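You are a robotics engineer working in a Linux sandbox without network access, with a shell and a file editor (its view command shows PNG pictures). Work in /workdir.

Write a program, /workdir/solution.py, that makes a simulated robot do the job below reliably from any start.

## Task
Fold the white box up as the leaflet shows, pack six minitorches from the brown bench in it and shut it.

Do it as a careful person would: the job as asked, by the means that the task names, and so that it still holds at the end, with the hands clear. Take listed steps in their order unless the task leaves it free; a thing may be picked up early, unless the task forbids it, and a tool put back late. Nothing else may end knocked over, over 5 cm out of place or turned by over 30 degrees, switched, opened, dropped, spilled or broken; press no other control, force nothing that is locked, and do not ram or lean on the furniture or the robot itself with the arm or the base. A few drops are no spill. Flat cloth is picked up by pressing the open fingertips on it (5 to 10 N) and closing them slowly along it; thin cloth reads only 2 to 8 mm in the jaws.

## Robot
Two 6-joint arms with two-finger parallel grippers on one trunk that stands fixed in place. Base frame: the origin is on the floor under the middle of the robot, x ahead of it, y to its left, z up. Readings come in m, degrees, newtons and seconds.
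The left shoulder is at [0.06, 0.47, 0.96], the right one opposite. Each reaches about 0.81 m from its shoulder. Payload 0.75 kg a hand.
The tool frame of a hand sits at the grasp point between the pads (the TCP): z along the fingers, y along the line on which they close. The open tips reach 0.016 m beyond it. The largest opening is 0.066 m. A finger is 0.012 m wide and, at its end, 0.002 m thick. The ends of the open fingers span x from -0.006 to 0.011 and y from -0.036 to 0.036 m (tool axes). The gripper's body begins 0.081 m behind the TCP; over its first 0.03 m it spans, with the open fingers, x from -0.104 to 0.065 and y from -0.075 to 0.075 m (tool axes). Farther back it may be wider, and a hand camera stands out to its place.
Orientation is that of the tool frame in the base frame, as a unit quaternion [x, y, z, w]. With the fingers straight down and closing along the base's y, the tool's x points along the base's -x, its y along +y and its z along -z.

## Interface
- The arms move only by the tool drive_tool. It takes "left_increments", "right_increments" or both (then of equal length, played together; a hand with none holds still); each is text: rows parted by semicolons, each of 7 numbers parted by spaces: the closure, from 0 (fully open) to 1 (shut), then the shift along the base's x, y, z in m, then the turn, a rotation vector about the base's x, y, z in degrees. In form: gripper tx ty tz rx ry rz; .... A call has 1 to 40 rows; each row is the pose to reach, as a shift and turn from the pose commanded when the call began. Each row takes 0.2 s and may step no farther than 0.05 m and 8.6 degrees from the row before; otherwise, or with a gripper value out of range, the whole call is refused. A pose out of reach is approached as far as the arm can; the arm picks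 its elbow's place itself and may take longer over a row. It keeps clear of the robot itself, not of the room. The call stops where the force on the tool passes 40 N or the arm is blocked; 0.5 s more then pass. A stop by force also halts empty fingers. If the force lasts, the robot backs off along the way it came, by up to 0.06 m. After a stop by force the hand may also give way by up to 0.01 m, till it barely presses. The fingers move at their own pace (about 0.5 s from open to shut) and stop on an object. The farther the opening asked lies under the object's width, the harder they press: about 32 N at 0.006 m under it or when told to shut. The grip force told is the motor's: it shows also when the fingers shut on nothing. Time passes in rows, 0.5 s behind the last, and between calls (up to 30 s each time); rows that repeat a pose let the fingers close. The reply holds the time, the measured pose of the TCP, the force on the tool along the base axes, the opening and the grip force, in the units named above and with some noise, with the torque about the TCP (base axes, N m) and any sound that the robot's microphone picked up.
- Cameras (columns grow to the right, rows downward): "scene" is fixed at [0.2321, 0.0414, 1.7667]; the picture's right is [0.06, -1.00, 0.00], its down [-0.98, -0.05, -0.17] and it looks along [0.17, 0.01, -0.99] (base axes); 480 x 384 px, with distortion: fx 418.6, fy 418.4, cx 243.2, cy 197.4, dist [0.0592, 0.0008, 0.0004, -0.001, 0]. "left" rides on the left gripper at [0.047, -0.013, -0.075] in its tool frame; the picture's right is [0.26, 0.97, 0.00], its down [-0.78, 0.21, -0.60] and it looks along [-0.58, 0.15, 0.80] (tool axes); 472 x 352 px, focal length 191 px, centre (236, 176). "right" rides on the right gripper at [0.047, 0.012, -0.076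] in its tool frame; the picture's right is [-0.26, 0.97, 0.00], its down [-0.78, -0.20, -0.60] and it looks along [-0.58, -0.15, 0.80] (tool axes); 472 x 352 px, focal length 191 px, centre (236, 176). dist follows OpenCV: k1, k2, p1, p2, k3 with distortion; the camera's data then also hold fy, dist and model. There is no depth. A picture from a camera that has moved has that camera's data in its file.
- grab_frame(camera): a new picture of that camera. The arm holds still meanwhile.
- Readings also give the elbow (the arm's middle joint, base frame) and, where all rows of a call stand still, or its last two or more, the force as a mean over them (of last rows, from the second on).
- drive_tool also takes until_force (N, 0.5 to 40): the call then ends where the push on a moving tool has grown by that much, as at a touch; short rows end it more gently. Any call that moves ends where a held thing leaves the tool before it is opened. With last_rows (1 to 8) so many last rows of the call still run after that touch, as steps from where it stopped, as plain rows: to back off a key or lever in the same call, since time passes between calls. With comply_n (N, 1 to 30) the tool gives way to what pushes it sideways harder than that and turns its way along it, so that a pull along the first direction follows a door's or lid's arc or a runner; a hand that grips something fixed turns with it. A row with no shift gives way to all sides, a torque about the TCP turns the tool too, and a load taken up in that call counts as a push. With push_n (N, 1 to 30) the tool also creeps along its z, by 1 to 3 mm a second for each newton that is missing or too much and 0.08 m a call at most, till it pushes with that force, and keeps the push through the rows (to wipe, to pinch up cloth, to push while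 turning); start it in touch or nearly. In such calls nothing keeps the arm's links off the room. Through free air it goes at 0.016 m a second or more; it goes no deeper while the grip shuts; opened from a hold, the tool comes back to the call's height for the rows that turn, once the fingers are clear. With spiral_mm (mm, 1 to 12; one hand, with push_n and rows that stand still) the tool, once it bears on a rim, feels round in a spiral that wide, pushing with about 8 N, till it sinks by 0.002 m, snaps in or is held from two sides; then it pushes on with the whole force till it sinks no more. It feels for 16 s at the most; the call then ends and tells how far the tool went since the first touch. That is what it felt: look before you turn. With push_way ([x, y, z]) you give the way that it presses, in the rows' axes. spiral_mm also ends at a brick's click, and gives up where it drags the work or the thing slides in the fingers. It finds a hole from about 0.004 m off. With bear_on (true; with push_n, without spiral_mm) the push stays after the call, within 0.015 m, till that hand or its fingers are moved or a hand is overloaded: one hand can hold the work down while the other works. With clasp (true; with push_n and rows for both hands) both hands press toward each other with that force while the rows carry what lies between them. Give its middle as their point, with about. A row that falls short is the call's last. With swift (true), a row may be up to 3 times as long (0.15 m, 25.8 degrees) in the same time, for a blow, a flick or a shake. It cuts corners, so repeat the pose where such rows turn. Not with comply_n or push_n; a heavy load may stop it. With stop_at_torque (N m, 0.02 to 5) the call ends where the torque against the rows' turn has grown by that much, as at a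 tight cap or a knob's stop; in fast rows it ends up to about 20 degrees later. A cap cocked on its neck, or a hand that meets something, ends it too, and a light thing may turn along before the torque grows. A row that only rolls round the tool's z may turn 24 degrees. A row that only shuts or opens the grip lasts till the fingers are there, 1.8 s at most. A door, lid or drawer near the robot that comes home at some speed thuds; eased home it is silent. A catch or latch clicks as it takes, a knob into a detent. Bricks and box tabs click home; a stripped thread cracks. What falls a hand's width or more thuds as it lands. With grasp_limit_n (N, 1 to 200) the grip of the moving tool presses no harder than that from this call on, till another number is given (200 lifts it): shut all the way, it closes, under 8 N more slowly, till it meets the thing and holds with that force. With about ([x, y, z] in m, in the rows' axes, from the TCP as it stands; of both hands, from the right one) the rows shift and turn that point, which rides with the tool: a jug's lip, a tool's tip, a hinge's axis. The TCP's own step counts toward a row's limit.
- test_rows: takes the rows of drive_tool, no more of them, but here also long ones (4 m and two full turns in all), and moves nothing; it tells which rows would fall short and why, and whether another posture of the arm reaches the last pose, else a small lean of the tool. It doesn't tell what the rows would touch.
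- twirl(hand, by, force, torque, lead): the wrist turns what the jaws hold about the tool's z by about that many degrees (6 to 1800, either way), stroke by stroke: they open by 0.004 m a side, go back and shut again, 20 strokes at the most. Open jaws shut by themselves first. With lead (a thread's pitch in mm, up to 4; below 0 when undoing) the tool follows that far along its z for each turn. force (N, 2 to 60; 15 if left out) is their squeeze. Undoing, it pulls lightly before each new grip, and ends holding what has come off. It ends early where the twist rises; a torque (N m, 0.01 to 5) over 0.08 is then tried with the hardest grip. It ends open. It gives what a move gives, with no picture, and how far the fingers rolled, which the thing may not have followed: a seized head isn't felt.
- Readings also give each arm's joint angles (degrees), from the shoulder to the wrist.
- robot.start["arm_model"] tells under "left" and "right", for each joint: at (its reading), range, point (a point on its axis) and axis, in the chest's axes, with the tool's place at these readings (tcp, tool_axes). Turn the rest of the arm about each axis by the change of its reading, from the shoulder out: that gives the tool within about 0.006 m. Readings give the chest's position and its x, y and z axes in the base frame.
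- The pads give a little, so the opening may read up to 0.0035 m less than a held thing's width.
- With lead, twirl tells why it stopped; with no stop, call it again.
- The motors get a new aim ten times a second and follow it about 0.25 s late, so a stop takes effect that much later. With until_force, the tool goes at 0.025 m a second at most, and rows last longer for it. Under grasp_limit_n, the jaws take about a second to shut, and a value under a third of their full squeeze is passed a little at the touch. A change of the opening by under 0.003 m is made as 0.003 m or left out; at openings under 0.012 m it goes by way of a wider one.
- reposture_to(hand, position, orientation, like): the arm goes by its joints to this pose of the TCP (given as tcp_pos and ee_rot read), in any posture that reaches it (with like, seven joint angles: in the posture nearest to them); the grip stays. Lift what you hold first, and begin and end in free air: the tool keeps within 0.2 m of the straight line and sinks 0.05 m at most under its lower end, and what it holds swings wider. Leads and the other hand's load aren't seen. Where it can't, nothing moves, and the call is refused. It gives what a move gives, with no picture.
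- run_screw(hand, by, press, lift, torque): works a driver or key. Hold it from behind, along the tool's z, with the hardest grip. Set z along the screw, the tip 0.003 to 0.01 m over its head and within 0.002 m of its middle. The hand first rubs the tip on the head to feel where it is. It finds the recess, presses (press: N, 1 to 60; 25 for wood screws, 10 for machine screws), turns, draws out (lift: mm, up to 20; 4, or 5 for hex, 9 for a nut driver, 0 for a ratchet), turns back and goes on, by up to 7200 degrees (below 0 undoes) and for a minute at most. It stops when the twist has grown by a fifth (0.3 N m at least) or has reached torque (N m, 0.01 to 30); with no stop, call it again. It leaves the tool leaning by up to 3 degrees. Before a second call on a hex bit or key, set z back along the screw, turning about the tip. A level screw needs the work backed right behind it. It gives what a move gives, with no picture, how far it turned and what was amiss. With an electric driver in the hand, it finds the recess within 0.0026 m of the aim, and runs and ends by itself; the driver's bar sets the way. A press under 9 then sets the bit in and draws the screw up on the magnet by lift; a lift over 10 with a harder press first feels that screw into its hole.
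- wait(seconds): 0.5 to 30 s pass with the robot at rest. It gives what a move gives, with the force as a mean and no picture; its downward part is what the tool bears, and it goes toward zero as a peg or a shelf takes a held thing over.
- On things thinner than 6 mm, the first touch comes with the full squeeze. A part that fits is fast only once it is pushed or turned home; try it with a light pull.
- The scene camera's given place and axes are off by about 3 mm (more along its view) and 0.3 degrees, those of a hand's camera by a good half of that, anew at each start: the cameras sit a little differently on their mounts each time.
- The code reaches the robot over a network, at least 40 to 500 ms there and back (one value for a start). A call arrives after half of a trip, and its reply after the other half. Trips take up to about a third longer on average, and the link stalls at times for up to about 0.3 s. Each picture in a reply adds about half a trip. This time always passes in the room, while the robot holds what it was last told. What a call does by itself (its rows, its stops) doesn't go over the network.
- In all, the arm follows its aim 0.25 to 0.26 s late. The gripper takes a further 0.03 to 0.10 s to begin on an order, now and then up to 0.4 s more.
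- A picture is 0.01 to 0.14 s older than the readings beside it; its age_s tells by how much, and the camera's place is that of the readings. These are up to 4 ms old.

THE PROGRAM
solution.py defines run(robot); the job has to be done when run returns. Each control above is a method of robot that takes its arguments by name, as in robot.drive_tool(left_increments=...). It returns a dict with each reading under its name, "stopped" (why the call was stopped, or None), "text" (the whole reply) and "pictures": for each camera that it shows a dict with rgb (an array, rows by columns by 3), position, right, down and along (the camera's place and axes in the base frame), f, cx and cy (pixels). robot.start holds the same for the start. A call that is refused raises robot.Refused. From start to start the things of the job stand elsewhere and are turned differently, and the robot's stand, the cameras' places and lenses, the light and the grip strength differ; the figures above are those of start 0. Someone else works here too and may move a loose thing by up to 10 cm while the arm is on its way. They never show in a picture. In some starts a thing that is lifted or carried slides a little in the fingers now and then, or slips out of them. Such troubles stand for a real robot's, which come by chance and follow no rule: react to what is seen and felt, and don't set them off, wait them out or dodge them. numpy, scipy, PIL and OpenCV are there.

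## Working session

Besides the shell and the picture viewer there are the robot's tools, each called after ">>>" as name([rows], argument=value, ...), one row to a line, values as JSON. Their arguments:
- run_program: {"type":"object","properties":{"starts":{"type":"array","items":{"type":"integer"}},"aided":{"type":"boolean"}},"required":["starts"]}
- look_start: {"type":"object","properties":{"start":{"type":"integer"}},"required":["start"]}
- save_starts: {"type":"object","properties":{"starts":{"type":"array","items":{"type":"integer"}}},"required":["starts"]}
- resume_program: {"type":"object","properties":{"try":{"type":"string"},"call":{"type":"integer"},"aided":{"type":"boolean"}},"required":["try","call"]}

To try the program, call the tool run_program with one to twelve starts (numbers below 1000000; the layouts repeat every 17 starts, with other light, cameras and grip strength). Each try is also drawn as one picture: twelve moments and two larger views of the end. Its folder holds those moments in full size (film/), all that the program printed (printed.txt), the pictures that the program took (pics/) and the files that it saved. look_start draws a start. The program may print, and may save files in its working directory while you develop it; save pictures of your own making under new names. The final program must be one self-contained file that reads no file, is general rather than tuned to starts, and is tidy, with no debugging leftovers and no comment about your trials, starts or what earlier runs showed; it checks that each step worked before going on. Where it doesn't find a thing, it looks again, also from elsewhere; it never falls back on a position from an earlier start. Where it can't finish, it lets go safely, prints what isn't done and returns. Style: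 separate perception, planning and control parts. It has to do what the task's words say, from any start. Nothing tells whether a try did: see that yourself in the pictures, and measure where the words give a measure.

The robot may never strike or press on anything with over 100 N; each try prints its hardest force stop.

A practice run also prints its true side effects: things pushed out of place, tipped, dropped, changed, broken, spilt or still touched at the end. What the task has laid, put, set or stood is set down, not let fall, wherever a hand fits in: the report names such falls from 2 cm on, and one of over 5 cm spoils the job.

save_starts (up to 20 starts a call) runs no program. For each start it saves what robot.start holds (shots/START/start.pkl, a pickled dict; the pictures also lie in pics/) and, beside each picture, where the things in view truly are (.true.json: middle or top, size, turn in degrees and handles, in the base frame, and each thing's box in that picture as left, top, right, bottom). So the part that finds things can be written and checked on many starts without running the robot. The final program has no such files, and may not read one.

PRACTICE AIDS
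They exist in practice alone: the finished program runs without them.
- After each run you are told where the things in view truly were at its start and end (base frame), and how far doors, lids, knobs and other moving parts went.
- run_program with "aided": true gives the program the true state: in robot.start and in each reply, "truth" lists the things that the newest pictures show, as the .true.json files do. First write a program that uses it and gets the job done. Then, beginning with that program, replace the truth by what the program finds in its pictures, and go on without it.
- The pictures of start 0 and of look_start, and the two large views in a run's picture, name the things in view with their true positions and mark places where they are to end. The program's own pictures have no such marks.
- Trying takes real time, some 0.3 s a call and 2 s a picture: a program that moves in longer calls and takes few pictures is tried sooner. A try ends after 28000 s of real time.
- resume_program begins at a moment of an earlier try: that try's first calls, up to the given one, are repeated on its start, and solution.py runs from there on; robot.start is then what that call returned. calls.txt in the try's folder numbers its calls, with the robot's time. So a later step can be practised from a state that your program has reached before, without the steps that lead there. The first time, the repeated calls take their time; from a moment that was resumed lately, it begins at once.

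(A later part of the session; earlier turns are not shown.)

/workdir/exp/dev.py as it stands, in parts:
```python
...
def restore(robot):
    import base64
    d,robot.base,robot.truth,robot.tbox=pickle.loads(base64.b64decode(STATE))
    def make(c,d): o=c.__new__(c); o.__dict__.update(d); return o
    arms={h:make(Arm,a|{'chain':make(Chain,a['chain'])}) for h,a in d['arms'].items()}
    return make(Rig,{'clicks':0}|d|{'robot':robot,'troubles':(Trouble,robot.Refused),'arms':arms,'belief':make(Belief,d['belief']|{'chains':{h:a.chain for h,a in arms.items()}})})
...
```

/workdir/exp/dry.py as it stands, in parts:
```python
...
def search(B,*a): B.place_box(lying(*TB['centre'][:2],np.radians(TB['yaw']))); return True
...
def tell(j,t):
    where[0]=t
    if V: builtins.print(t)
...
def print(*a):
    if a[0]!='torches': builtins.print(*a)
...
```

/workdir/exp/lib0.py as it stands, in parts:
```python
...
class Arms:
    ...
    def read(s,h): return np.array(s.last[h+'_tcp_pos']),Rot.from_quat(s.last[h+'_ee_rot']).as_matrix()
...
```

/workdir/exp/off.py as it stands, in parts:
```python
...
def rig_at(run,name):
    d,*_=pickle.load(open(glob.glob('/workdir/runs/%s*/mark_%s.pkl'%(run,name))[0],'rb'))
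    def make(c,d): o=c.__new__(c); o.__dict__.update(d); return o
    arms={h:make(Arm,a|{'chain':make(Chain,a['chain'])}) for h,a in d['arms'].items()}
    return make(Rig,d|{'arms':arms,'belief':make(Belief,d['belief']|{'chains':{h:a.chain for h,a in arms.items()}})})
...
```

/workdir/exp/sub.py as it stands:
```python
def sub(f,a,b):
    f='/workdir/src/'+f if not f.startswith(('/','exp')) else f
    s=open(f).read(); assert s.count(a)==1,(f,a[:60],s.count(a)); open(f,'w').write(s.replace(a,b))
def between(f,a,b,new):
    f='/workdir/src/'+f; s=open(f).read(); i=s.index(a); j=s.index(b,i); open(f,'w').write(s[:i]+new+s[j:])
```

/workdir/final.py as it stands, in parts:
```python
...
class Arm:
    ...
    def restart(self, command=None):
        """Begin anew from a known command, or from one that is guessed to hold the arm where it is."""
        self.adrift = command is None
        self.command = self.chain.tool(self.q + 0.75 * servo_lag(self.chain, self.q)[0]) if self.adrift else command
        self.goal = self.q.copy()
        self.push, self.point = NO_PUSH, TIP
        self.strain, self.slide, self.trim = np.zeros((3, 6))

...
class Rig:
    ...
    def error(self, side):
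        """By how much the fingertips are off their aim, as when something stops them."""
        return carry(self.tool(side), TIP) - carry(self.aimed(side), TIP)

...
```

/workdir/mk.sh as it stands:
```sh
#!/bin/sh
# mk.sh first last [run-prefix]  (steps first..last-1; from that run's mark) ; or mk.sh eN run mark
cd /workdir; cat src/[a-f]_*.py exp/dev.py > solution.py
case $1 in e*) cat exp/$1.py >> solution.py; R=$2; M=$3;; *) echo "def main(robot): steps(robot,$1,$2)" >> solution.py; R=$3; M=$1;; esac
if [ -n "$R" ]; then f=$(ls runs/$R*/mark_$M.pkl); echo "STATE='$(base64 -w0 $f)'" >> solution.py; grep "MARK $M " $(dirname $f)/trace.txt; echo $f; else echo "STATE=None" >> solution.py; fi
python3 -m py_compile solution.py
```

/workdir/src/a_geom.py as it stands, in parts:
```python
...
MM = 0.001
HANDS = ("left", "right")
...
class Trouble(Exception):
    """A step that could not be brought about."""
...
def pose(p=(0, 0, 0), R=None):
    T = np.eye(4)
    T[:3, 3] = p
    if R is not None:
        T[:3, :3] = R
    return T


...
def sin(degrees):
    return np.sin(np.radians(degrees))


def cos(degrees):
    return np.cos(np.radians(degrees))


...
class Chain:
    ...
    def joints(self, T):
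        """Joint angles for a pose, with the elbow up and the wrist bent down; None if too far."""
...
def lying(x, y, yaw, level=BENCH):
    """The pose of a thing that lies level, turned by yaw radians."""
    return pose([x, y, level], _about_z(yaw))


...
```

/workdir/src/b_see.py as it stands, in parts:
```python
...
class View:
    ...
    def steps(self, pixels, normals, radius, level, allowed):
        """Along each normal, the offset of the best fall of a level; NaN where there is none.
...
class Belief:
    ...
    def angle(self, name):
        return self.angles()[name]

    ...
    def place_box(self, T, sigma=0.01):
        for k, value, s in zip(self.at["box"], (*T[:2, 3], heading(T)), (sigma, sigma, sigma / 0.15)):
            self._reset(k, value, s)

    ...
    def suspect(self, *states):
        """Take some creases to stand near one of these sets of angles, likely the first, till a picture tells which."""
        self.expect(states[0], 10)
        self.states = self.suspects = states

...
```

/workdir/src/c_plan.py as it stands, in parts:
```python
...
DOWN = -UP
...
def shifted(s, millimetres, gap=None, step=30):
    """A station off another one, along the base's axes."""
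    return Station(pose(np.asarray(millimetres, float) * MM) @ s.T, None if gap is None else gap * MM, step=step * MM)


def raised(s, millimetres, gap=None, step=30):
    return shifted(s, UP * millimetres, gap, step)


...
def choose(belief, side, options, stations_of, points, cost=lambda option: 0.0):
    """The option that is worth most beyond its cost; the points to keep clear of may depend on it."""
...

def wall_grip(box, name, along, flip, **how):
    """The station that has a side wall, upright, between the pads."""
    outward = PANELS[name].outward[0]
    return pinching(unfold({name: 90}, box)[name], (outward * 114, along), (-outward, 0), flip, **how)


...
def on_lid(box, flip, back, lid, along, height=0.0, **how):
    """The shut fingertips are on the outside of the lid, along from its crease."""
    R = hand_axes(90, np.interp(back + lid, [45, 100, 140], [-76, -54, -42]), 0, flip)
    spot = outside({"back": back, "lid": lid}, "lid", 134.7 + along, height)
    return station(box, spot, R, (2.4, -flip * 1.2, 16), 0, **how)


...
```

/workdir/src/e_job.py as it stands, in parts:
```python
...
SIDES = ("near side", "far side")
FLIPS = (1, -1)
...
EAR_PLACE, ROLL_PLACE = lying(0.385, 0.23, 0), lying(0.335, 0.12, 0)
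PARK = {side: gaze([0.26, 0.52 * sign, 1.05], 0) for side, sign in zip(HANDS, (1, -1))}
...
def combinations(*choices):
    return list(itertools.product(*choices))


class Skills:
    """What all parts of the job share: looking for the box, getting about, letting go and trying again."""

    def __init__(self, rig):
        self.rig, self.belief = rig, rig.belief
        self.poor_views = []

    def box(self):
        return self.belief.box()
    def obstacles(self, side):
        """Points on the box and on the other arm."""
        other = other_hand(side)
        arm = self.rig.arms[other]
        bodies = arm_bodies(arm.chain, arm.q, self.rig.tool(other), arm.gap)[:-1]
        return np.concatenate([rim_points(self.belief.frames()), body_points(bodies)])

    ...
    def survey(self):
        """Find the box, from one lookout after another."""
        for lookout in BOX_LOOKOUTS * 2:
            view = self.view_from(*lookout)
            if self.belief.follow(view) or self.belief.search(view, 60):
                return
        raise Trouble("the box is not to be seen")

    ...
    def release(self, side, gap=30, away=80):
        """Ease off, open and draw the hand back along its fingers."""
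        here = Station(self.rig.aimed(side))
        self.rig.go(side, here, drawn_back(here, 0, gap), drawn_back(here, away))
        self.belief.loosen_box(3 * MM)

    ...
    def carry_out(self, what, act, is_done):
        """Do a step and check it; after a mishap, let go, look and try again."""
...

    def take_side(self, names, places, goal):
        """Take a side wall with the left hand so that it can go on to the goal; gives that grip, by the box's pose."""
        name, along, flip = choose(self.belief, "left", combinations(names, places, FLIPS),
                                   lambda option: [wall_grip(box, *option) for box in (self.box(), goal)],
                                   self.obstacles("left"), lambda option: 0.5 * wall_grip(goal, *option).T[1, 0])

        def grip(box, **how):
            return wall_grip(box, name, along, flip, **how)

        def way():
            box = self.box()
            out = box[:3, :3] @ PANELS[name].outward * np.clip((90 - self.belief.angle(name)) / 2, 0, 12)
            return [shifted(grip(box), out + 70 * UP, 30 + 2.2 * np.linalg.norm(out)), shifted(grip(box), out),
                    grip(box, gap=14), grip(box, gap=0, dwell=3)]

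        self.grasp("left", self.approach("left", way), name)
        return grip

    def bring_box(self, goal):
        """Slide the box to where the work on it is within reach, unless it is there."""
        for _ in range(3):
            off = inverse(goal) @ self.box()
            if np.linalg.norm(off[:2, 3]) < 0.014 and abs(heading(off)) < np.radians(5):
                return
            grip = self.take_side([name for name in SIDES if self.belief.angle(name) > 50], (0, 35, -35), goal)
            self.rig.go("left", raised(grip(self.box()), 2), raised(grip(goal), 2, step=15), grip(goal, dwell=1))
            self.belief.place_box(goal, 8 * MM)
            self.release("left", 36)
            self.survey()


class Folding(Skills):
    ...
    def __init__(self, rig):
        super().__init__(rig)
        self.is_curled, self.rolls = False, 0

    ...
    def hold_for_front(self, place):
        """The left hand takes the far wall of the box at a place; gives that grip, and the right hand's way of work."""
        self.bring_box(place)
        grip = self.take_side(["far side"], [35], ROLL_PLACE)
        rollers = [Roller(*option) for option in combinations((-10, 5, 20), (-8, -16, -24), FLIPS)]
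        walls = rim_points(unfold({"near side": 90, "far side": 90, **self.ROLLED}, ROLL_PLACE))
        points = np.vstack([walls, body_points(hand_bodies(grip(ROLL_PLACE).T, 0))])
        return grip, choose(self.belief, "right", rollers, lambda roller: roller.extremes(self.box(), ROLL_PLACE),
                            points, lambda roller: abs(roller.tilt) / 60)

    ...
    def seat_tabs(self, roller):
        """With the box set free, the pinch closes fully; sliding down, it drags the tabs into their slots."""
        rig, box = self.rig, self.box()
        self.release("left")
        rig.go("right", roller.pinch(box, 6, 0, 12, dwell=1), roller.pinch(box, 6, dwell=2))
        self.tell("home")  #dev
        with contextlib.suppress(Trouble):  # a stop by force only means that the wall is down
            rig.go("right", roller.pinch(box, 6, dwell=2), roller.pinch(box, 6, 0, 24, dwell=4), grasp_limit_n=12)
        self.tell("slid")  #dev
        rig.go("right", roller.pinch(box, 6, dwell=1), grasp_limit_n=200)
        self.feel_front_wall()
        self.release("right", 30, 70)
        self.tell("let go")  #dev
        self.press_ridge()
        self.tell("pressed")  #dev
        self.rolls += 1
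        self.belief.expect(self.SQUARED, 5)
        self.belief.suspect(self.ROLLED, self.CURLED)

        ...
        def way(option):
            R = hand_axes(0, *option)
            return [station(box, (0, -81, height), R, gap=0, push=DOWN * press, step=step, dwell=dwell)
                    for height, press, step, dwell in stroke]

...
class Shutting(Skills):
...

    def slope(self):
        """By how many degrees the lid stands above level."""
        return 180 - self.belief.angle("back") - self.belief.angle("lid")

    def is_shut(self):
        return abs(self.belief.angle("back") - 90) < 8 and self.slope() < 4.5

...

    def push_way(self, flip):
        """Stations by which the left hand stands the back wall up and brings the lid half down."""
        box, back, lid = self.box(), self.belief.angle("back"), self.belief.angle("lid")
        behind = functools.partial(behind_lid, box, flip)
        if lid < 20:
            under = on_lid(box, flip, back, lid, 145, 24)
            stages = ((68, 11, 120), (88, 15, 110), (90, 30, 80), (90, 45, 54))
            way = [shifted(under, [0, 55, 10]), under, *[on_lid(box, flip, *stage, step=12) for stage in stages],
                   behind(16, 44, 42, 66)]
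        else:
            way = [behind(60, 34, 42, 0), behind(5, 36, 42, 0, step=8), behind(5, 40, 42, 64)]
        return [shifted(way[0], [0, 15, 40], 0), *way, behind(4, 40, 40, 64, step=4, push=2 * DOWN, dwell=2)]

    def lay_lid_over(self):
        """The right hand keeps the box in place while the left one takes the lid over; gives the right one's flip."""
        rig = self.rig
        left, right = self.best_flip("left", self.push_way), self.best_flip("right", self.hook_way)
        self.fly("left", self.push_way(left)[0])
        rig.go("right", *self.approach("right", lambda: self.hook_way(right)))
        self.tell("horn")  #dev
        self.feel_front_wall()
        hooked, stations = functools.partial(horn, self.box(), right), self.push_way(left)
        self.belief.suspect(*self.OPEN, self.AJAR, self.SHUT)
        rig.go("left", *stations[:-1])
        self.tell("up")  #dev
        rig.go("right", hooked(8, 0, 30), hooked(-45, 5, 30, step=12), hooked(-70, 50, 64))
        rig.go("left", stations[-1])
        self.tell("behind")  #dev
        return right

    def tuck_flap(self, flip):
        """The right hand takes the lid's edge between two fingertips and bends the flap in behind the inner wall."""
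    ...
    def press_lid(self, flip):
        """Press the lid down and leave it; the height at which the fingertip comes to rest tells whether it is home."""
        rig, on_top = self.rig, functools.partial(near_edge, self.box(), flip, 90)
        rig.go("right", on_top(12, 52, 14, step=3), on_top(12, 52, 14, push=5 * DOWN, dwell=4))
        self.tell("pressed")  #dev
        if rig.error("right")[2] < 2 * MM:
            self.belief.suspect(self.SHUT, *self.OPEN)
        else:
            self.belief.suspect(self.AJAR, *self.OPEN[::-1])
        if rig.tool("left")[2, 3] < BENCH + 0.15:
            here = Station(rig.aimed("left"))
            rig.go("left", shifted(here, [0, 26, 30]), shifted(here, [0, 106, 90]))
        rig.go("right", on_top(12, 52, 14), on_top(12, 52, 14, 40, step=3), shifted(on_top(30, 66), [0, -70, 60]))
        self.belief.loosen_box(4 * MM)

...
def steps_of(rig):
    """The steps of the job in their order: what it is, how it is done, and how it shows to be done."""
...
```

```bash
cat /tmp/bash_jobs.1000/b8a5657c2fdc/stdout /tmp/bash_jobs.1000/b8a5657c2fdc/stderr; cd /workdir; grep -n "pressed" runs/069_start27/trace.txt | tail -2 | cut -c1-200; awk '/STEP 14/,0' runs/069_start27/trace.txt | grep -v "^#" | cut -c1-170 | head -20
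```

```text
069_start27;069_start23;069_start28;069_start29;069_start31;069_start34;069_start35;069_start37;069_start39;069_start41;069_start49;069_start50;070_start100;070_start101;070_start102;070_start104;070_start103;070_start106;070_start105;070_start107;070_start108;070_start109;070_start110;079_start10;070_start111;079_start11;079_start5;079_start6;079_start7;079_start9;
real	10m47.664s
user	20m36.601s
sys	0m2.600s
184:#374 1082s pressed l[ 1 68 59] e[ 1  0 -2] g66.0/0 F2 r[ -3 -93  39] e[-3 -5 -7] g52.6/1 F5 | 343 123 741 y0 t0 front89 ridge87 inner92 NBE92 back91 flap89 lid92 FBE92
192:#387 1131s pressed r[ -3 -92  39] e[-3 -3 -6] g52.4/1 F6 | 343 123 741 y0 t0 NS90 front89 ridge87 inner92 NW89 flap86 lid94 FW89
STEP 14 shut the box 1036s
  see#364 right ok 0.62 x2  d(-8 -0 -1) back31 lid4/2 flap70/69 NBE92 NW91/89 FBE92 FW89/89
  see#379 left ok 0.83 x13 [0.72, 0.4, 0.83, 0.38, 0.41] d(-6 -2 0) back88/88 lid58/93 flap70/87 NBE92/91 NW91/89 FBE92 FW89
  see#382 right BAD 0.37 x2  d(-6 -2 0) back88 lid58/93 flap70/87 NBE92 NW91/89 FBE92 FW89/89
  see#382 right BAD 0.39 x2  d(-6 -2 0) back88 lid58/93 flap70/87 NBE92 NW91/89 FBE92 FW89/89
  see#385 left BAD 0.43 x0  d(-6 -2 0) back88/88 lid58/93 flap70 NBE92/91 NW91/89 FBE92/91 FW89/89
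  see#385 left BAD 0.44 x0  d(-6 -2 0) back88/88 lid58/93 flap70 NBE92/91 NW91/89 FBE92/91 FW89/89
  see#385 left ok 0.92 x6  d(-15 1 0) back89/88 lid82/93 flap70 NBE92/91 NW91/89 FBE92/91 FW90/89
Not yet done: shut the box.
  see#391 left ok 0.92 x1 [0.92, 0.66, 0.51, 0.4, 0.42] d(-11 -2 0) back88/88 lid92/94 flap69/86 NBE92/91 NW91/89 FBE92 FW90
  see#394 right ok 0.62 x1  d(-11 -2 0) back88 lid93/94 flap69/86 NBE92 NW91/89 FBE92 FW90/89
  see#397 left ok 0.99 x1  d(-10 -2 0) back88/88 lid93/94 flap69 NBE92/91 NW91/89 FBE92/91 FW90/89
MARK end 397
The end
```

```bash
cd /workdir; python3 - <<'E'
exec(open('exp/sub.py').read())
between('e_job.py','''    def push_way(self, flip):''','''    def lay_lid_over(self):''','''    def push_way(self, flip):
        """Stations by which the left hand stands the back wall up and brings the lid half down.

        A lid that is creased already is pushed close to its crease, else it would fold before the wall is up.
        """
        box, back, lid = self.box(), self.belief.angle("back"), self.belief.angle("lid")
        behind = functools.partial(behind_lid, box, flip)
        if lid < 20:
            along, stages, slack = 145, ((68, 11, 120), (88, 15, 110), (90, 30, 80), (90, 45, 54)), 16
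        else:
            along, stages, slack = 13, ((70, 46, 13), (90, 50, 13), (90, 52, 24)), 9
        first = on_lid(box, flip, back, lid, along, 24)
        return [shifted(first, [0, 70, 50], 0), shifted(first, [0, 55, 10]), first,
                *[on_lid(box, flip, *stage, step=12) for stage in stages],
                behind(slack, 44, 42, 66), behind(4, 40, 40, 64, step=4, push=2 * DOWN, dwell=2)]

''')
sub('e_job.py','''    def slope(self):''','''    def __init__(self, rig):
        super().__init__(rig)
        self.is_home = False  # whether the lid has been pressed all the way down

    def slope(self):''')
sub('e_job.py','''        return abs(self.belief.angle("back") - 90) < 8''','''        return self.is_home and abs(self.belief.angle("back") - 90) < 8''')
sub('e_job.py','''        if rig.error("right")[2] < 2 * MM:
            self.belief.suspect(self.SHUT''','''        self.is_home = rig.error("right")[2] < 2 * MM
        if self.is_home:
            self.belief.suspect(self.SHUT''')
sub('e_job.py','''        self.tell("behind")  #dev
''','''        self.tell("behind")  #dev
        if np.linalg.norm(rig.error("left")) > 0.012:
            raise Trouble("the back wall does not stand up")
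''')
E
cat > exp/e83.py <<'E'

TODO=['behind','low','pushed']
def tell2(job,tag):
    tell(job,tag)
    if TODO and tag==TODO[0]:
        del TODO[0]
        for a in job.rig.arms.values(): a.restart(a.command)
        raise Trouble('injected at '+tag)
Skills.tell=tell2
def main(robot): steps(robot,14,99)
E
./mk.sh e83 079_start9 14
```

```text
MARK 14 490
runs/079_start9/mark_14.pkl
```

>>> resume_program(try="079_start9", call=490, aided=true)

```text
start 9: the program ran to its end; ended at 1579 s after 89 calls; force stops 0; side effects: none; picture: runs/080_start9/film.png
truly, at the start (base frame, m): white box middle [0.363, 0.215, 0.741], turned 1.0 degrees; minitorch middle [0.407, -0.172, 0.749], turned 22.0 degrees; white box inside top [0.363, 0.217, 0.743], turned 1.0 degrees; minitorch middle [0.414, -0.083, 0.749], turned 14.0 degrees; minitorch middle [0.29, -0.018, 0.749], turned 13.0 degrees; minitorch middle [0.515, -0.169, 0.749], turned 2.0 degrees; minitorch middle [0.303, -0.121, 0.749], turned -11.0 degrees; minitorch middle [0.53, -0.027, 0.749], turned 30.0 degrees; white box front wall middle [0.365, 0.104, 0.741], turned to -0.0 degrees (shut 90.0, open 0.0); white box wall top middle [0.365, 0.077, 0.741], turned to -0.0 degrees (shut 90.0, open 0.0); white box inner wall middle [0.365, 0.05, 0.741], turned to -0.0 degrees (shut 90.0, open 0.0); white box left front ear middle [0.239, 0.101, 0.741], turned to -0.0 degrees (shut 90.0, open 0.0); white box left side middle [0.237, 0.213, 0.741], turned to 0.0 degrees (shut 90.0, open 0.0); white box right front ear middle [0.49, 0.104, 0.741], turned to -0.0 degrees (shut 90.0, open 0.0); white box right side middle [0.489, 0.217, 0.741], turned to 0.0 degrees (shut 90.0, open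 0.0); white box back wall middle [0.361, 0.326, 0.741], turned to -0.0 degrees (shut 90.0, open 0.0)
truly, at the end (base frame, m): white box middle [0.34, 0.114, 0.741], turned -1.0 degrees; white box inside top [0.34, 0.116, 0.743], turned -1.0 degrees; black plug middle [0.442, 0.73, 0.746], turned -90.0 degrees; white box back wall middle [0.341, 0.202, 0.766], turned to 87.4 degrees (shut 90.0, open 0.0)
truly, parts that move: white box front wall turns from 90 (shut) to 0 (open) degrees: -0 at the start, -1.3 to 91.6 on the way, 89.4 at the end; white box wall top turns from 90 (shut) to 0 (open) degrees: -0 at the start, -0.2 to 96.6 on the way, 86 at the end; white box inner wall turns from 90 (shut) to 0 (open) degrees: -0 at the start, -0 to 109.2 on the way, 93.1 at the end; white box left front ear turns from 90 (shut) to 0 (open) degrees: -0 at the start, -0 to 140.2 on the way, 89.6 at the end; white box left side turns from 90 (shut) to 0 (open) degrees: 0 at the start, 0 to 116.9 on the way, 89.5 at the end; white box right front ear turns from 90 (shut) to 0 (open) degrees: -0 at the start, -0.6 to 140.3 on the way, 89.6 at the end; white box right side turns from 90 (shut) to 0 (open) degrees: 0 at the start, 0 to 117.4 on the way, 89.4 at the end; white box back wall turns from 90 (shut) to 0 (open) degrees: -0 at the start, -0.3 to 90.6 on the way, 87.4 at the end
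A mishap (shut the box): injected at behind.
A mishap (shut the box): injected at low.
A mishap (shut the box): injected at pushed.
The end
```

```bash
cd /workdir; grep -v "see#" runs/080_start9/trace.txt | sed 's/front89 ridge8. inner9. //' | cut -c1-190
```

```text
MARK 14 490
STEP 14 shut the box 1288s
#494 1302s horn l[ -1 336 129] e[-1  1  0] g0.0/25 F4 r[ -1 -83  35] e[-1 -1 -4] g20.5/2 F5 | 342 121 741 y-1 t0 NFE90 NS89 FFE90 FS90 flap69
#495 1311s up l[ 2 77 69] e[ 2 -2  3] g66.1/0 F6 r[ -1 -82  32] e[-1 -2 -7] g20.1/0 F4 | 342 119 741 y-1 t0 NFE90 FFE90 back90 lid38 FBE91
#497 1315s behind l[ 2 70 60] e[ 2  3 -1] g66.1/0 F6 r[   1 -147  137] e[1 0 0] g63.8/0 F-5 | 342 118 741 y-1 t0 ridge87 back91 NW90 flap69 lid52 NBE91 FBE91 FW90
A mishap (shut the box): injected at behind.
#513 1372s horn l[  1 219  88] e[2 0 0] g0.0/24 F4 r[ -2 -82  36] e[-2 -1 -3] g20.1/1 F6 | 342 117 741 y-1 t0 NS89 FS90 flap69 lid24 FW90
#514 1376s up l[ 1 76 65] e[ 1  4 -1] g65.7/0 F-6 r[ -1 -84  32] e[-1 -3 -7] g19.8/1 F5 | 343 113 741 y-1 t0 back91 lid41 NBE92 FBE92 FW90
#516 1380s behind l[ 1 70 60] e[1 3 0] g66.1/0 F4 r[   0 -148  138] e[ 0 -1  1] g63.8/0 F-5 | 343 113 741 y-1 t0 ridge86 back91 NW90 flap69 lid51 NBE92 FBE92 FW90
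#517 1385s low l[ 0 69 60] e[ 0  1 -1] g66.1/0 F3 r[  1 -79  86] e[1 2 4] g64.2/0 F2 | 343 113 741 y-1 t0 back91 flap69 lid70 NBE92 FBE92
A mishap (shut the box): injected at low.
#533 1442s horn l[  1 216  96] e[1 0 1] g0.0/26 F3 r[ -1 -83  35] e[-1 -1 -4] g19.8/1 F5 | 342 110 741 y0 t0 NS89 FS90 flap69 lid33 FW90
#534 1446s up l[ 2 73 67] e[2 1 0] g65.4/0 F-6 r[ -1 -82  34] e[-1 -2 -5] g19.8/1 F5 | 342 109 741 y0 t0 back90 lid44 NBE91 FBE91 FW90
#536 1450s behind l[ 1 69 60] e[1 2 0] g65.7/1 F4 r[  -1 -147  137] e[-1  0  0] g63.5/0 F-4 | 342 109 741 y0 t0 ridge86 back89 NW90 flap69 lid55 NBE91 FBE91 FW90
#537 1455s low l[ 1 68 60] e[ 1  1 -1] g65.4/0 F3 r[  1 -80  84] e[1 0 2] g63.5/0 F2 | 342 109 741 y0 t0 back90 flap70 lid72 NBE91 FBE91
#539 1459s pushed l[ 1 69 59] e[ 1  1 -1] g65.7/0 F4 r[ -1 -54  83] e[-1  1  1] g24.7/1 F4 | 341 113 741 y-1 t0 back86 flap112 lid78 NBE89 FBE89
A mishap (shut the box): injected at pushed.
#555 1515s horn l[  0 212 104] e[1 0 1] g0.0/24 F3 r[ -2 -82  35] e[-2 -1 -4] g20.5/1 F6 | 340 112 741 y-1 t0 NS89 FS89 back50 lid43 FW90
#556 1519s up l[ 2 71 71] e[ 2 -1  5] g66.1/0 F-0 r[ -2 -82  33] e[-2 -1 -6] g20.1/0 F3 | 340 111 741 y0 t0 back80 lid58 NBE90 FBE90 FW90
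#558 1523s behind l[ 1 67 61] e[1 0 1] g66.1/0 F3 r[   0 -146  137] e[0 0 1] g63.8/0 F-5 | 340 111 741 y0 t0 ridge86 back83 NW90 flap69 lid64 NBE90 FBE90 FW90
#559 1528s low l[ 1 67 61] e[1 0 0] g66.1/0 F3 r[  1 -80  83] e[1 0 1] g63.8/0 F2 | 340 111 741 y0 t0 back88 flap69 lid75 NBE89 FBE89
#561 1531s pushed l[ 2 67 60] e[2 0 0] g66.1/0 F3 r[  0 -54  83] e[0 0 1] g25.1/1 F5 | 340 113 741 y0 t0 back86 flap116 lid78 NBE89 FBE89
   #562 SAYS ['stopped in row 6 (right hand): the held thing left the tool; the commanded pose is now the measured one']
#563 1534s in l[ 0 68 59] e[ 0  0 -1] g66.1/0 F-6 r[  0 -57  68] e[ 0  0 -1] g22.8/5 F-4 | 340 114 741 y-1 t0 back86 flap114 lid83 NBE89 FBE89
#565 1540s pressed l[-1 68 60] e[-1  1 -1] g66.1/0 F-5 r[ -2 -92  40] e[-2 -4 -5] g52.4/1 F5 | 340 114 741 y-1 t0 back90 flap88 lid92 NBE93 FBE90
MARK end 578
The end
```

```bash
cd /workdir; awk '/STEP 8/,0' runs/079_start8/trace.txt | grep -v "see#.*BAD" | awk '!/see#/ || !seen[$1]++' | cut -c1-215 | head -50; echo; awk '/STEP 8/,/STEP 9/' runs/079_start5/trace.txt | grep -v "see#" | cut -c1-200
```

```text
STEP 8 roll the inner wall in 455s
  see#172 left ok 0.98 x1  d(1 3 0) front40/39 NS65 NFE77 NBE93/91 FS67/67 FFE82/83 FBE93/92
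#173 463s took far side l[103  36  17] e[1 1 3] g2.2/19 F0 | 330 116 742 y-1 t0 NBE91 front38 FBE92 FS89 FFE85
#176 476s swept l[102  35  16] e[1 0 2] g2.2/19 F21 r[-14 -72  50] e[-9  0  4] g50.8/0 F11 | 330 116 741 y-1 t0 NS79 NFE133 front92 ridge70 inner13 FBE92 FS89 FFE117
#178 487s dithered l[102  35  16] e[1 0 2] g2.0/18 F20 r[ -9 -71  53] e[-4  0  3] g49.0/0 F-4 | 330 116 741 y-1 t0 NS87 NFE92 front86 ridge80 inner7 FBE92 FS90 FFE89
#179 489s astride l[102  35  16] e[1 0 2] g2.0/18 F21 r[ -7 -70  30] e[-2  1  3] g43.2/0 F8 | 330 116 741 y-1 t0 NS90 NFE91 front89 ridge98 inner21 FBE92 FS90 FFE90
   #180 SAYS ['stopped in row 6 (right hand): the held thing left the tool; the commanded pose is now the measured one']
#182 495s pinched l[103  35  16] e[1 0 2] g2.0/18 F22 r[ -6 -80   8] e[0 4 0] g19.7/22 F-7 | 330 116 742 y-1 t0 NS89 NFE90 front89 ridge83 inner82 FBE92 FS90 FFE90
A mishap (roll the inner wall in): injected at pinched.
  see#187 left ok 0.98 x1 [0.98, 0.98, 0.96] d(1 3 0) front49 ridge55/54 inner41/40 NS65/68 NFE77/80 NBE94/91 FS67/67 FFE83 FBE93/92
  see#194 scene ok 0.92 x1  d(1 3 0) front51 ridge55/54 inner41/40 NS67/68 NFE77/80 NBE94/91 FS67/67 FFE83 FBE93/92
  see#196 left ok 0.98 x0  d(1 3 0) front50/51 ridge54/54 inner42/40 NS67 NFE76 NBE95 FS67/67 FFE83/83 FBE93/92
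#197 540s took far side l[104  34  19] e[ 3 -1  5] g2.2/17 F0 | 326 114 741 y-1 t0 front50 ridge54 inner40 FBE92 FS90 FFE87
#200 550s swept l[104  34  18] e[ 3 -1  4] g2.0/17 F21 r[  2 -72  54] e[ 7 -4  0] g42.2/0 F4 | 325 114 741 y-1 t0 NFE126 front89 ridge48 inner37 FBE92 FS90 FFE90
#202 561s dithered l[104  34  18] e[ 3 -1  4] g2.0/16 F21 r[ -4 -73  48] e[ 2 -1 -2] g50.0/0 F-6 | 325 114 741 y-1 t0 NS84 NFE126 front82 ridge57 inner44 FBE92 FS90 FFE89
#203 563s astride l[105  34  18] e[ 3 -1  4] g2.2/17 F20 r[ -3 -67  45] e[ 2  4 18] g45.1/6 F21 | 325 114 741 y-1 t0 NS92 NFE139 front92 ridge56 inner43 FBE92 FS89 FFE121
#205 574s dithered l[104  33  18] e[ 3 -2  4] g2.0/17 F21 r[ -4 -73  48] e[ 1 -1 -3] g50.3/0 F-6 | 325 114 741 y-1 t0 NS85 NFE119 front81 ridge58 inner44 FBE92 FS90 FFE89
#206 576s astride l[105  34  18] e[ 3 -1  4] g2.2/17 F20 r[ -4 -68  44] e[ 1  4 17] g44.0/4 F20 | 325 114 741 y-1 t0 NS92 NFE131 front92 ridge56 inner44 FBE92 FS90 FFE120
#208 587s dithered l[104  33  18] e[ 3 -2  4] g2.2/17 F20 r[ -5 -74  47] e[ 0 -2 -4] g50.2/1 F-8 | 325 114 742 y-1 t0 NS86 NFE108 front80 ridge59 inner46 FBE92 FS90 FFE89
#209 589s astride l[104  33  17] e[ 3 -2  4] g2.2/17 F20 r[ -4 -68  40] e[ 1  3 13] g44.4/2 F17 | 325 114 741 y-1 t0 NS92 NFE120 front91 ridge57 inner49 FBE92 FS90 FFE103
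#211 600s dithered l[104  33  17] e[ 3 -2  3] g2.2/17 F21 r[ -4 -76  43] e[ 1 -4 -7] g50.8/3 F-10 | 325 114 745 y-1 t2 NS86 NFE88 front75 ridge57 inner53 FBE91 FS92 FFE89
#212 602s astride l[104  33  17] e[ 3 -2  3] g2.2/16 F20 r[ -5 -71  36] e[1 1 8] g48.3/20 F14 | 325 114 741 y-1 t0 NS85 NFE94 front83 ridge42 inner70 FBE91 FS90 FFE89
#214 608s pinched l[101  29  17] e[ 0 -6  4] g2.2/17 F19 r[ -5 -79  10] e[0 4 3] g38.2/23 F-8 | 323 108 742 y0 t0 NS87 NFE89 front85 ridge50 inner85 FBE91 FS90 FFE89
#215 610s rocked l[101  28  17] e[-1 -7  3] g2.2/18 F19 r[ -5 -83   8] e[0 0 1] g33.3/23 F1 | 322 106 742 y0 t0 NS88 NFE89 front86 ridge36 inner106 FBE91 FS90 FFE89
#216 613s rocked l[100  28  17] e[-2 -7  3] g2.2/16 F20 r[ -8 -84   5] e[-3  0 -3] g27.0/24 F1 | 320 108 743 y-1 t1 NS89 NFE89 front88 ridge45 inner108 FBE91 FS90 FFE90
#217 616s rocked l[100  28  17] e[-1 -7  3] g2.2/17 F19 r[ -9 -90   4] e[-3 -6 -4] g12.2/20 F5 | 321 109 741 y-1 t0 NS88 NFE90 front90 ridge70 inner106 FBE91 FS90 FFE90
#219 620s home l[104  34  94] e[ 3 -1  0] g30.3/0 F-5 r[ -2 -81   8] e[3 3 1] g8.3/20 F-5 | 327 120 746 y-1 t1 NS88 NFE90 front90 ridge72 inner108 FBE91 FS88 FFE90
#220 623s slid l[105  33  94] e[ 3 -2  1] g30.3/0 F-5 r[ -4 -83   4] e[ 1  0 -3] g8.7/12 F23 | 326 118 741 y-1 t0 NS88 NFE90 front90 ridge74 inner106 FBE91 FS88 FFE90
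#222 628s let go l[106  31  95] e[ 4 -2  2] g30.3/0 F-4 r[-24 -84  78] e[0 1 3] g30.3/1 F-4 | 308 104 791 y-3 t10 NS87 NFE89 front88 ridge67 inner83 FBE91 FS87 FFE89
   #225 SAYS ['stopped in row 1 (right hand): the arm was blocked; the commanded pose is now the measured one']
A mishap (roll the inner wall in): a move was cut short (stopped in row 1 (right hand): the arm was blocked; the commanded pose is now the measured one).
   #227 SAYS ['heard: thud, thud']
TROUBLE the box is not to be seen

STEP 8 roll the inner wall in 480s
#172 489s took far side l[102  35  15] e[1 0 1] g2.2/18 F0 | 333 121 742 y-1 t0 front35 NBE92 FFE84 FS89 FBE92
#175 502s swept l[102  35  14] e[1 0 1] g2.2/18 F20 r[-14 -72  49] e[-9  0  4] g51.1/0 F12 | 333 121 741 y-2 t0 NFE134 inner13 ridge72 front92 NS81 FFE117 FS89 FBE92
A mishap (roll the inner wall in): injected at swept.
#190 548s took far side l[102  35  15] e[0 0 2] g2.2/16 F1 | 326 121 742 y-2 t0 ridge36 front48 NBE91 FFE86 FS89 FBE92
#193 559s swept l[102  35  15] e[0 0 1] g2.2/16 F21 r[  7 -79  55] e[ 12 -10   1] g40.1/0 F9 | 325 121 741 y-2 t0 NFE126 inner7 ridge68 front92 FFE112 FS89 FBE92
#195 570s dithered l[101  35  15] e[0 0 1] g2.2/16 F20 r[  0 -75  52] e[ 5 -3  1] g49.7/0 F-4 | 325 121 742 y-2 t0 NFE95 inner7 ridge77 front90 FFE90 FS89 FBE92
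#196 572s astride l[101  35  15] e[0 0 1] g2.2/16 F20 r[  0 -73  30] e[ 5 -1  3] g43.0/0 F8 | 325 121 741 y-2 t0 NFE92 inner24 ridge98 front90 NS90 FFE90 FS90 FBE92
#198 578s pinched l[101  33  15] e[-1 -2  1] g2.2/16 F19 r[ -4 -80  11] e[1 3 4] g22.0/19 F-6 | 325 119 743 y-1 t1 NFE90 inner73 ridge90 front89 NS89 FFE90 FS90 FBE92
#199 580s rocked l[101  33  14] e[-1 -2  0] g2.2/16 F19 r[ -4 -84  10] e[1 0 3] g14.9/17 F5 | 325 119 742 y-1 t0 NFE90 inner97 ridge74 front89 NS88 FFE90 FS90 FBE92
#200 583s rocked l[101  33  14] e[-1 -2  0] g2.2/16 F19 r[ -4 -85  10] e[ 1 -1  3] g13.0/13 F5 | 325 119 742 y-1 t0 NFE90 inner103 ridge71 front89 NS88 FFE90 FS90 FBE92
#201 586s rocked l[101  33  14] e[-1 -2  0] g2.2/16 F19 r[ -5 -86  10] e[ 0 -2  3] g9.5/18 F6 | 325 119 741 y-2 t0 NFE90 inner109 ridge70 front90 NS88 FFE90 FS90 FBE92
#203 591s home l[101  36  95] e[0 1 1] g30.2/0 F-5 r[ -4 -82  10] e[1 2 3] g8.5/16 F-7 | 326 124 743 y-2 t1 NFE90 inner107 ridge73 front90 NS88 FFE90 FS89 FBE92
   #204 SAYS ['heard: click, click']
#204 594s slid l[102  36  95] e[1 1 2] g30.2/0 F-5 r[ -6 -83   4] e[-1  0 -3] g8.8/11 F25 | 325 123 742 y-2 t0 NFE90 inner100 ridge81 front90 NS89 FFE90 FS89 FBE92
#206 598s let go l[103  37  96] e[1 1 3] g30.2/0 F-4 r[-24 -82  77] e[0 0 3] g30.2/0 F-5 | 325 121 741 y-2 t0 NFE90 inner99 ridge80 front90 NS89 FFE90 FS89 FBE92
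#209 608s pressed l[104  37  98] e[2 0 4] g30.2/0 F-2 r[  0 -82  79] e[ 0 -1 -1] g0.0/16 F-6 | 326 122 741 y-2 t0 NFE90 inner90 ridge90 front89 NS89 FFE90 FS89 FBE92
MARK 9 212
STEP 9 raise the back wall and the lid 618s
```

```bash
cd /workdir; grep -l "not seen" runs/0[6-7]*/trace.txt | tr '\n' ' '; python3 - <<'E'
import glob,re
for d in sorted(glob.glob('/workdir/runs/0[5-7]*/trace.txt')):
    step=''
    for l in open(d):
        if l.startswith('STEP'): step=l.split()[1]
        m=re.search(r'see#(\d+) (\w+) BAD .* d\((-?\d+) (-?\d+) (-?\d+)\)',l)
        if m and (abs(int(m[3]))>28 or abs(int(m[4]))>28) and step: print(d[14:26],step,m.groups()); break
E
```

```text
runs/061_start12/trace.txt runs/066_start10/trace.txt runs/066_start6/trace.txt runs/066_start7/trace.txt runs/066_start8/trace.txt runs/067_start17/trace.txt runs/067_start22/trace.txt runs/067_start33/trace.txt runs/069_start39/trace.txt runs/069_start41/trace.txt runs/069_start50/trace.txt runs/070_start101/trace.txt runs/070_start108/trace.txt runs/070_start111/trace.txt runs/079_start6/trace.txt runs/079_start7/trace.txt 066_start4/t 13 ('386', 'left', '-16', '48', '0')
066_start8/t 13 ('478', 'right', '-10', '38', '-0')
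067_start32/ 13 ('332', 'left', '-3', '60', '10')
067_start33/ 13 ('276', 'left', '4', '32', '8')
069_start49/ 13 ('323', 'right', '-7', '-77', '18')
079_start12/ 9 ('211', 'left', '-3', '175', '-0')
079_start7/t 14 ('459', 'left', '-23', '92', '7')
079_start8/t 8 ('232', 'left', '-18', '-531', '179')
079_start9/t 14 ('533', 'right', '-6', '49', '0')
```

```bash
cd /workdir; cat > exp/t91.py <<'E'
exec(open('/workdir/exp/off.py').read())
for mk,goal in (('2',EAR_PLACE),('9',ROLL_PLACE),('13',ROLL_PLACE)):
  rig=rig_at('079_start9',mk); B=rig.belief; S=Skills(rig)
  for h in HANDS: rig.arms[h].q=rig.arms[h].goal=B.joints(h,PARK[h].T)
  print('mark',mk)
  for r in (0.05,0.1,0.15):
    row=[]
    for a in range(0,360,30):
      res=''
      for yaw in (-20,0,20):
        B.place_box(lying(goal[0,3]+r*cos(a),goal[1,3]+r*sin(a),np.radians(yaw)))
        try:
            o=choose(B,'left',combinations(SIDES,(0,35,-35),FLIPS),lambda o:[wall_grip(b,*o) for b in (B.box(),goal)]+[raised(wall_grip(B.box(),*o),70)],S.obstacles('left'))
            res+=o[0][0]
        except Trouble: res+='-'
      row.append('%d:%s'%(a,res))
    print(r,*row)
E
python3 exp/t91.py
```

```text
mark 2
0.05 0:nnn 30:nnn 60:nnn 90:nnn 120:fff 150:fff 180:fff 210:fff 240:fff 270:nnn 300:nnn 330:nnn
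0.1 0:nnn 30:nnn 60:nnn 90:nnn 120:fff 150:fff 180:fff 210:fff 240:fff 270:nnn 300:nnn 330:nnn
0.15 0:nnn 30:nnn 60:nnn 90:nnn 120:fff 150:fff 180:fff 210:fff 240:fff 270:nnn 300:nnn 330:nnn
mark 9
0.05 0:fff 30:fff 60:fff 90:fff 120:fff 150:fff 180:fff 210:fff 240:fff 270:fff 300:fff 330:fff
0.1 0:-ff 30:fff 60:fff 90:fff 120:fff 150:fff 180:fff 210:fff 240:fff 270:fff 300:-ff 330:-ff
0.15 0:--f 30:fff 60:fff 90:fff 120:fff 150:fff 180:fff 210:fff 240:fff 270:--f 300:--- 330:---
mark 13
0.05 0:fff 30:fff 60:fff 90:fff 120:fff 150:fff 180:fff 210:fff 240:fff 270:fff 300:fff 330:fff
0.1 0:-ff 30:fff 60:fff 90:fff 120:fff 150:fff 180:fff 210:fff 240:fff 270:-ff 300:-ff 330:-ff
0.15 0:--f 30:fff 60:fff 90:fff 120:fff 150:fff 180:fff 210:fff 240:-ff 270:--f 300:--- 330:---
```

```bash
cd /workdir; python3 - <<'E'
exec(open('exp/sub.py').read())
sub('c_plan.py','''def wall_grip(box, name, along, flip, **how):''','''def wall_grip(box, name, along, flip, tilt, **how):''')
sub('c_plan.py','''(-outward, 0), flip, **how)''','''(-outward, 0), flip, tilt, **how)''')
between('e_job.py','''    def take_side(''','''        def way():
            box = self.box()
            out =''','''    def take_side(self, names, places, tilts, goal):
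        """Take a side wall with the left hand so that it can go on to the goal; gives that grip, by the box's pose."""
        def extremes(option):
            first = wall_grip(self.box(), *option)
            return [raised(first, 70), first, wall_grip(goal, *option)]

        option = choose(self.belief, "left", combinations(names, places, FLIPS, tilts), extremes, self.obstacles("left"),
                        lambda option: 0.5 * wall_grip(goal, *option).T[1, 0] + abs(option[3]) / 20)
        name = option[0]

        def grip(box, **how):
            return wall_grip(box, *option, **how)

''')
sub('e_job.py','''            grip = self.take_side([name for name in SIDES if self.belief.angle(name) > 50], (0, 35, -35), goal)
''','''            upright = [name for name in SIDES if self.belief.angle(name) > 50]
            grip = self.take_side(upright, (0, 35, -35), (0, 20, -20), goal)
''')
sub('e_job.py','''self.take_side(["far side"], [35], ROLL_PLACE)''','''self.take_side(["far side"], [35], [0], ROLL_PLACE)''')
sub('e_job.py','''        self.release("right", 30, 70)
''','''        self.release("right", 60, 70)
''')
E
cat > exp/t91.py <<'E'
exec(open('/workdir/exp/off.py').read())
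_ch=choose
class Stop(Exception): pass
def choose(*a):
    raise Stop(_ch(*a))
for mk,goal in (('2',EAR_PLACE),('9',ROLL_PLACE),('13',ROLL_PLACE)):
  rig=rig_at('079_start9',mk); B=rig.belief; S=Skills(rig)
  for h in HANDS: rig.arms[h].q=rig.arms[h].goal=B.joints(h,PARK[h].T)
  print('mark',mk)
  for r in (0.03,0.1,0.15):
    row=[]
    for a in range(0,360,30):
      res=''
      for yaw in (-25,0,25):
        B.place_box(lying(goal[0,3]+r*cos(a),goal[1,3]+r*sin(a),np.radians(yaw)))
        try: S.bring_box(goal)
        except Stop as e: o=e.args[0]; res+=o[0][0] if o[3]==0 else o[0][0].upper()
        except Trouble: res+='-'
      row.append('%d:%s'%(a,res))
    print(r,*row)
E
python3 exp/t91.py; awk 'length>120 && !/#dev$/' src/*.py
```

```text
mark 2
0.03 0:nnf 30:nnn 60:nnn 90:nnf 120:nff 150:fff 180:fff 210:fff 240:nff 270:nnf 300:nnf 330:nnf
0.1 0:nnn 30:nnn 60:nnn 90:nnn 120:fff 150:fff 180:fff 210:fff 240:fff 270:nnf 300:nnf 330:nnn
0.15 0:nnn 30:nnn 60:nnn 90:nnn 120:fff 150:fff 180:fff 210:fff 240:fff 270:nnf 300:nnf 330:nnn
mark 9
0.03 0:fff 30:fff 60:fff 90:fff 120:fff 150:fff 180:fff 210:fff 240:fff 270:fff 300:fff 330:fff
0.1 0:Fff 30:fff 60:fff 90:fff 120:fff 150:fff 180:fff 210:fff 240:fff 270:Fff 300:-ff 330:-ff
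0.15 0:-Ff 30:fff 60:fff 90:fff 120:fff 150:fff 180:fff 210:fff 240:fff 270:-Ff 300:-Ff 330:--F
mark 13
0.03 0:fff 30:fff 60:fff 90:fff 120:fff 150:fff 180:fff 210:fff 240:fff 270:fff 300:fff 330:fff
0.1 0:Fff 30:fff 60:fff 90:fff 120:fff 150:fff 180:fff 210:fff 240:-ff 270:-ff 300:-ff 330:-ff
0.15 0:-Ff 30:fff 60:fff 90:fff 120:fff 150:fff 180:fff 210:fff 240:-ff 270:--f 300:--- 330:--F
        option = choose(self.belief, "left", combinations(names, places, FLIPS, tilts), extremes, self.obstacles("left"),
```

```bash
cd /workdir; python3 - <<'E'
exec(open('exp/sub.py').read())
sub('e_job.py','''        option = choose(self.belief, "left", combinations(names, places, FLIPS, tilts), extremes, self.obstacles("left"),
                        lambda option: 0.5 * wall_grip(goal, *option).T[1, 0] + abs(option[3]) / 20)''','''        options = combinations(names, places, FLIPS, tilts)
        option = choose(self.belief, "left", options, extremes, self.obstacles("left"),
                        lambda option: 0.5 * wall_grip(goal, *option).T[1, 0] + abs(option[3]) / 20)''')
sub('e_job.py','(0, 35, -35), (0, 20, -20), goal)','(0, 35, -35), (0, 15, -15, 30, -30), goal)')
E
sed -i "s/res+=o\[0\]\[0\] if o\[3\]==0 else o\[0\]\[0\].upper()/res+=o[0][0] if o[3]==0 else '(%s%d,%d)'%(o[0][0],o[1],o[3])/" exp/t91.py; python3 exp/t91.py | tail -8
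```

```text
mark 9
0.03 0:fff 30:fff 60:fff 90:fff 120:fff 150:fff 180:fff 210:fff 240:fff 270:fff 300:fff 330:fff
0.1 0:(f35,15)ff 30:fff 60:fff 90:fff 120:fff 150:fff 180:fff 210:fff 240:fff 270:(f35,15)ff 300:-ff 330:-ff
0.15 0:-(f35,15)f 30:fff 60:fff 90:fff 120:fff 150:fff 180:fff 210:fff 240:fff 270:-(f35,15)f 300:-(f35,30)f 330:-(f35,30)(f35,15)
mark 13
0.03 0:fff 30:fff 60:fff 90:fff 120:fff 150:fff 180:fff 210:fff 240:fff 270:fff 300:fff 330:fff
0.1 0:(f35,15)ff 30:fff 60:fff 90:fff 120:fff 150:fff 180:fff 210:(f0,-15)ff 240:(f35,-15)ff 270:-ff 300:-ff 330:-ff
0.15 0:-(f35,15)f 30:fff 60:fff 90:fff 120:fff 150:fff 180:fff 210:fff 240:-ff 270:--f 300:--- 330:--(f0,15)
```

```bash
cd /workdir; python3 - <<'E'
exec(open('exp/sub.py').read())
sub('e_job.py','(0, 35, -35), (0, 15, -15, 30, -30), goal)','(0, 35, -35), (0, 15, -15), goal)')
E
cat > exp/e84.py <<'E'

_choose=choose
def choose(*a):
    o=_choose(*a); print('chose',o if isinstance(o,tuple) else ''); return o
def main(robot):
    rig=restore(robot); S=Skills(rig); S.survey()
    for g in (lying(0.43,0.12,np.radians(-22)),ROLL_PLACE,lying(0.29,0.035,np.radians(-22)),ROLL_PLACE):
        try: S.bring_box(g)
        except Trouble as e: print('!',e)
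        S.tell('there')
    for step in steps_of(rig)[14:]: S.carry_out(*step)
    print('The end')
E
./mk.sh e84 079_start9 14
```

```text
MARK 14 490
runs/079_start9/mark_14.pkl
```

>>> resume_program(try="079_start9", call=490, aided=true)

```text
start 9: the program ran to its end; ended at 1439 s after 56 calls; force stops 0; side effects: none; picture: runs/081_start9/film.png
truly, at the start (base frame, m): white box middle [0.363, 0.215, 0.741], turned 1.0 degrees; minitorch middle [0.407, -0.172, 0.749], turned 22.0 degrees; white box inside top [0.363, 0.217, 0.743], turned 1.0 degrees; minitorch middle [0.414, -0.083, 0.749], turned 14.0 degrees; minitorch middle [0.29, -0.018, 0.749], turned 13.0 degrees; minitorch middle [0.515, -0.169, 0.749], turned 2.0 degrees; minitorch middle [0.303, -0.121, 0.749], turned -11.0 degrees; minitorch middle [0.53, -0.027, 0.749], turned 30.0 degrees; white box front wall middle [0.365, 0.104, 0.741], turned to -0.0 degrees (shut 90.0, open 0.0); white box wall top middle [0.365, 0.077, 0.741], turned to -0.0 degrees (shut 90.0, open 0.0); white box inner wall middle [0.365, 0.05, 0.741], turned to -0.0 degrees (shut 90.0, open 0.0); white box left front ear middle [0.239, 0.101, 0.741], turned to -0.0 degrees (shut 90.0, open 0.0); white box left side middle [0.237, 0.213, 0.741], turned to 0.0 degrees (shut 90.0, open 0.0); white box right front ear middle [0.49, 0.104, 0.741], turned to -0.0 degrees (shut 90.0, open 0.0); white box right side middle [0.489, 0.217, 0.741], turned to 0.0 degrees (shut 90.0, open 0.0); white box back wall middle [0.361, 0.326, 0.741], turned to -0.0 degrees (shut 90.0, open 0.0)
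truly, at the end (base frame, m): white box middle [0.337, 0.114, 0.741], turned 0.0 degrees; white box inside top [0.337, 0.115, 0.743], turned 0.0 degrees; white box lid middle [0.337, 0.119, 0.786], turned to 92.6 degrees (shut 90.0, open 0.0); white box back wall middle [0.337, 0.2, 0.766], turned to 89.8 degrees (shut 90.0, open 0.0); white box left lid wing middle [0.239, 0.117, 0.767], turned to 89.6 degrees (shut 90.0, open 0.0); white box left side middle [0.235, 0.114, 0.766], turned to 89.5 degrees (shut 90.0, open 0.0); white box wall top middle [0.336, 0.03, 0.79], turned to 86.9 degrees (shut 90.0, open 0.0); white box right side middle [0.438, 0.113, 0.766], turned to 89.4 degrees (shut 90.0, open 0.0); white box inner wall middle [0.336, 0.034, 0.766], turned to 92.3 degrees (shut 90.0, open 0.0); white box lid flap middle [0.336, 0.037, 0.763], turned to 87.6 degrees (shut 90.0, open 0.0); white box front wall middle [0.336, 0.027, 0.766], turned to 89.4 degrees (shut 90.0, open 0.0); leaflet middle [0.676, 0.246, 0.873], turned -92.0 degrees
truly, parts that move: white box front wall turns from 90 (shut) to 0 (open) degrees: -0 at the start, -0 to 89.4 on the way, 89.4 at the end; white box wall top turns from 90 (shut) to 0 (open) degrees: -0 at the start, -0 to 87 on the way, 86.9 at the end; white box inner wall turns from 90 (shut) to 0 (open) degrees: -0 at the start, -0 to 92.3 on the way, 92.3 at the end; white box left front ear turns from 90 (shut) to 0 (open) degrees: -0 at the start, -0 to -0 on the way, -0 at the end; white box left side turns from 90 (shut) to 0 (open) degrees: 0 at the start, 0 to 89.5 on the way, 89.5 at the end; white box right front ear turns from 90 (shut) to 0 (open) degrees: -0 at the start, -0 to 89.6 on the way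, 89.6 at the end; white box right side turns from 90 (shut) to 0 (open) degrees: 0 at the start, 0 to 89.7 on the way, 89.4 at the end; white box back wall turns from 90 (shut) to 0 (open) degrees: -0 at the start, -0 to 90.6 on the way, 89.8 at the end
The end
```

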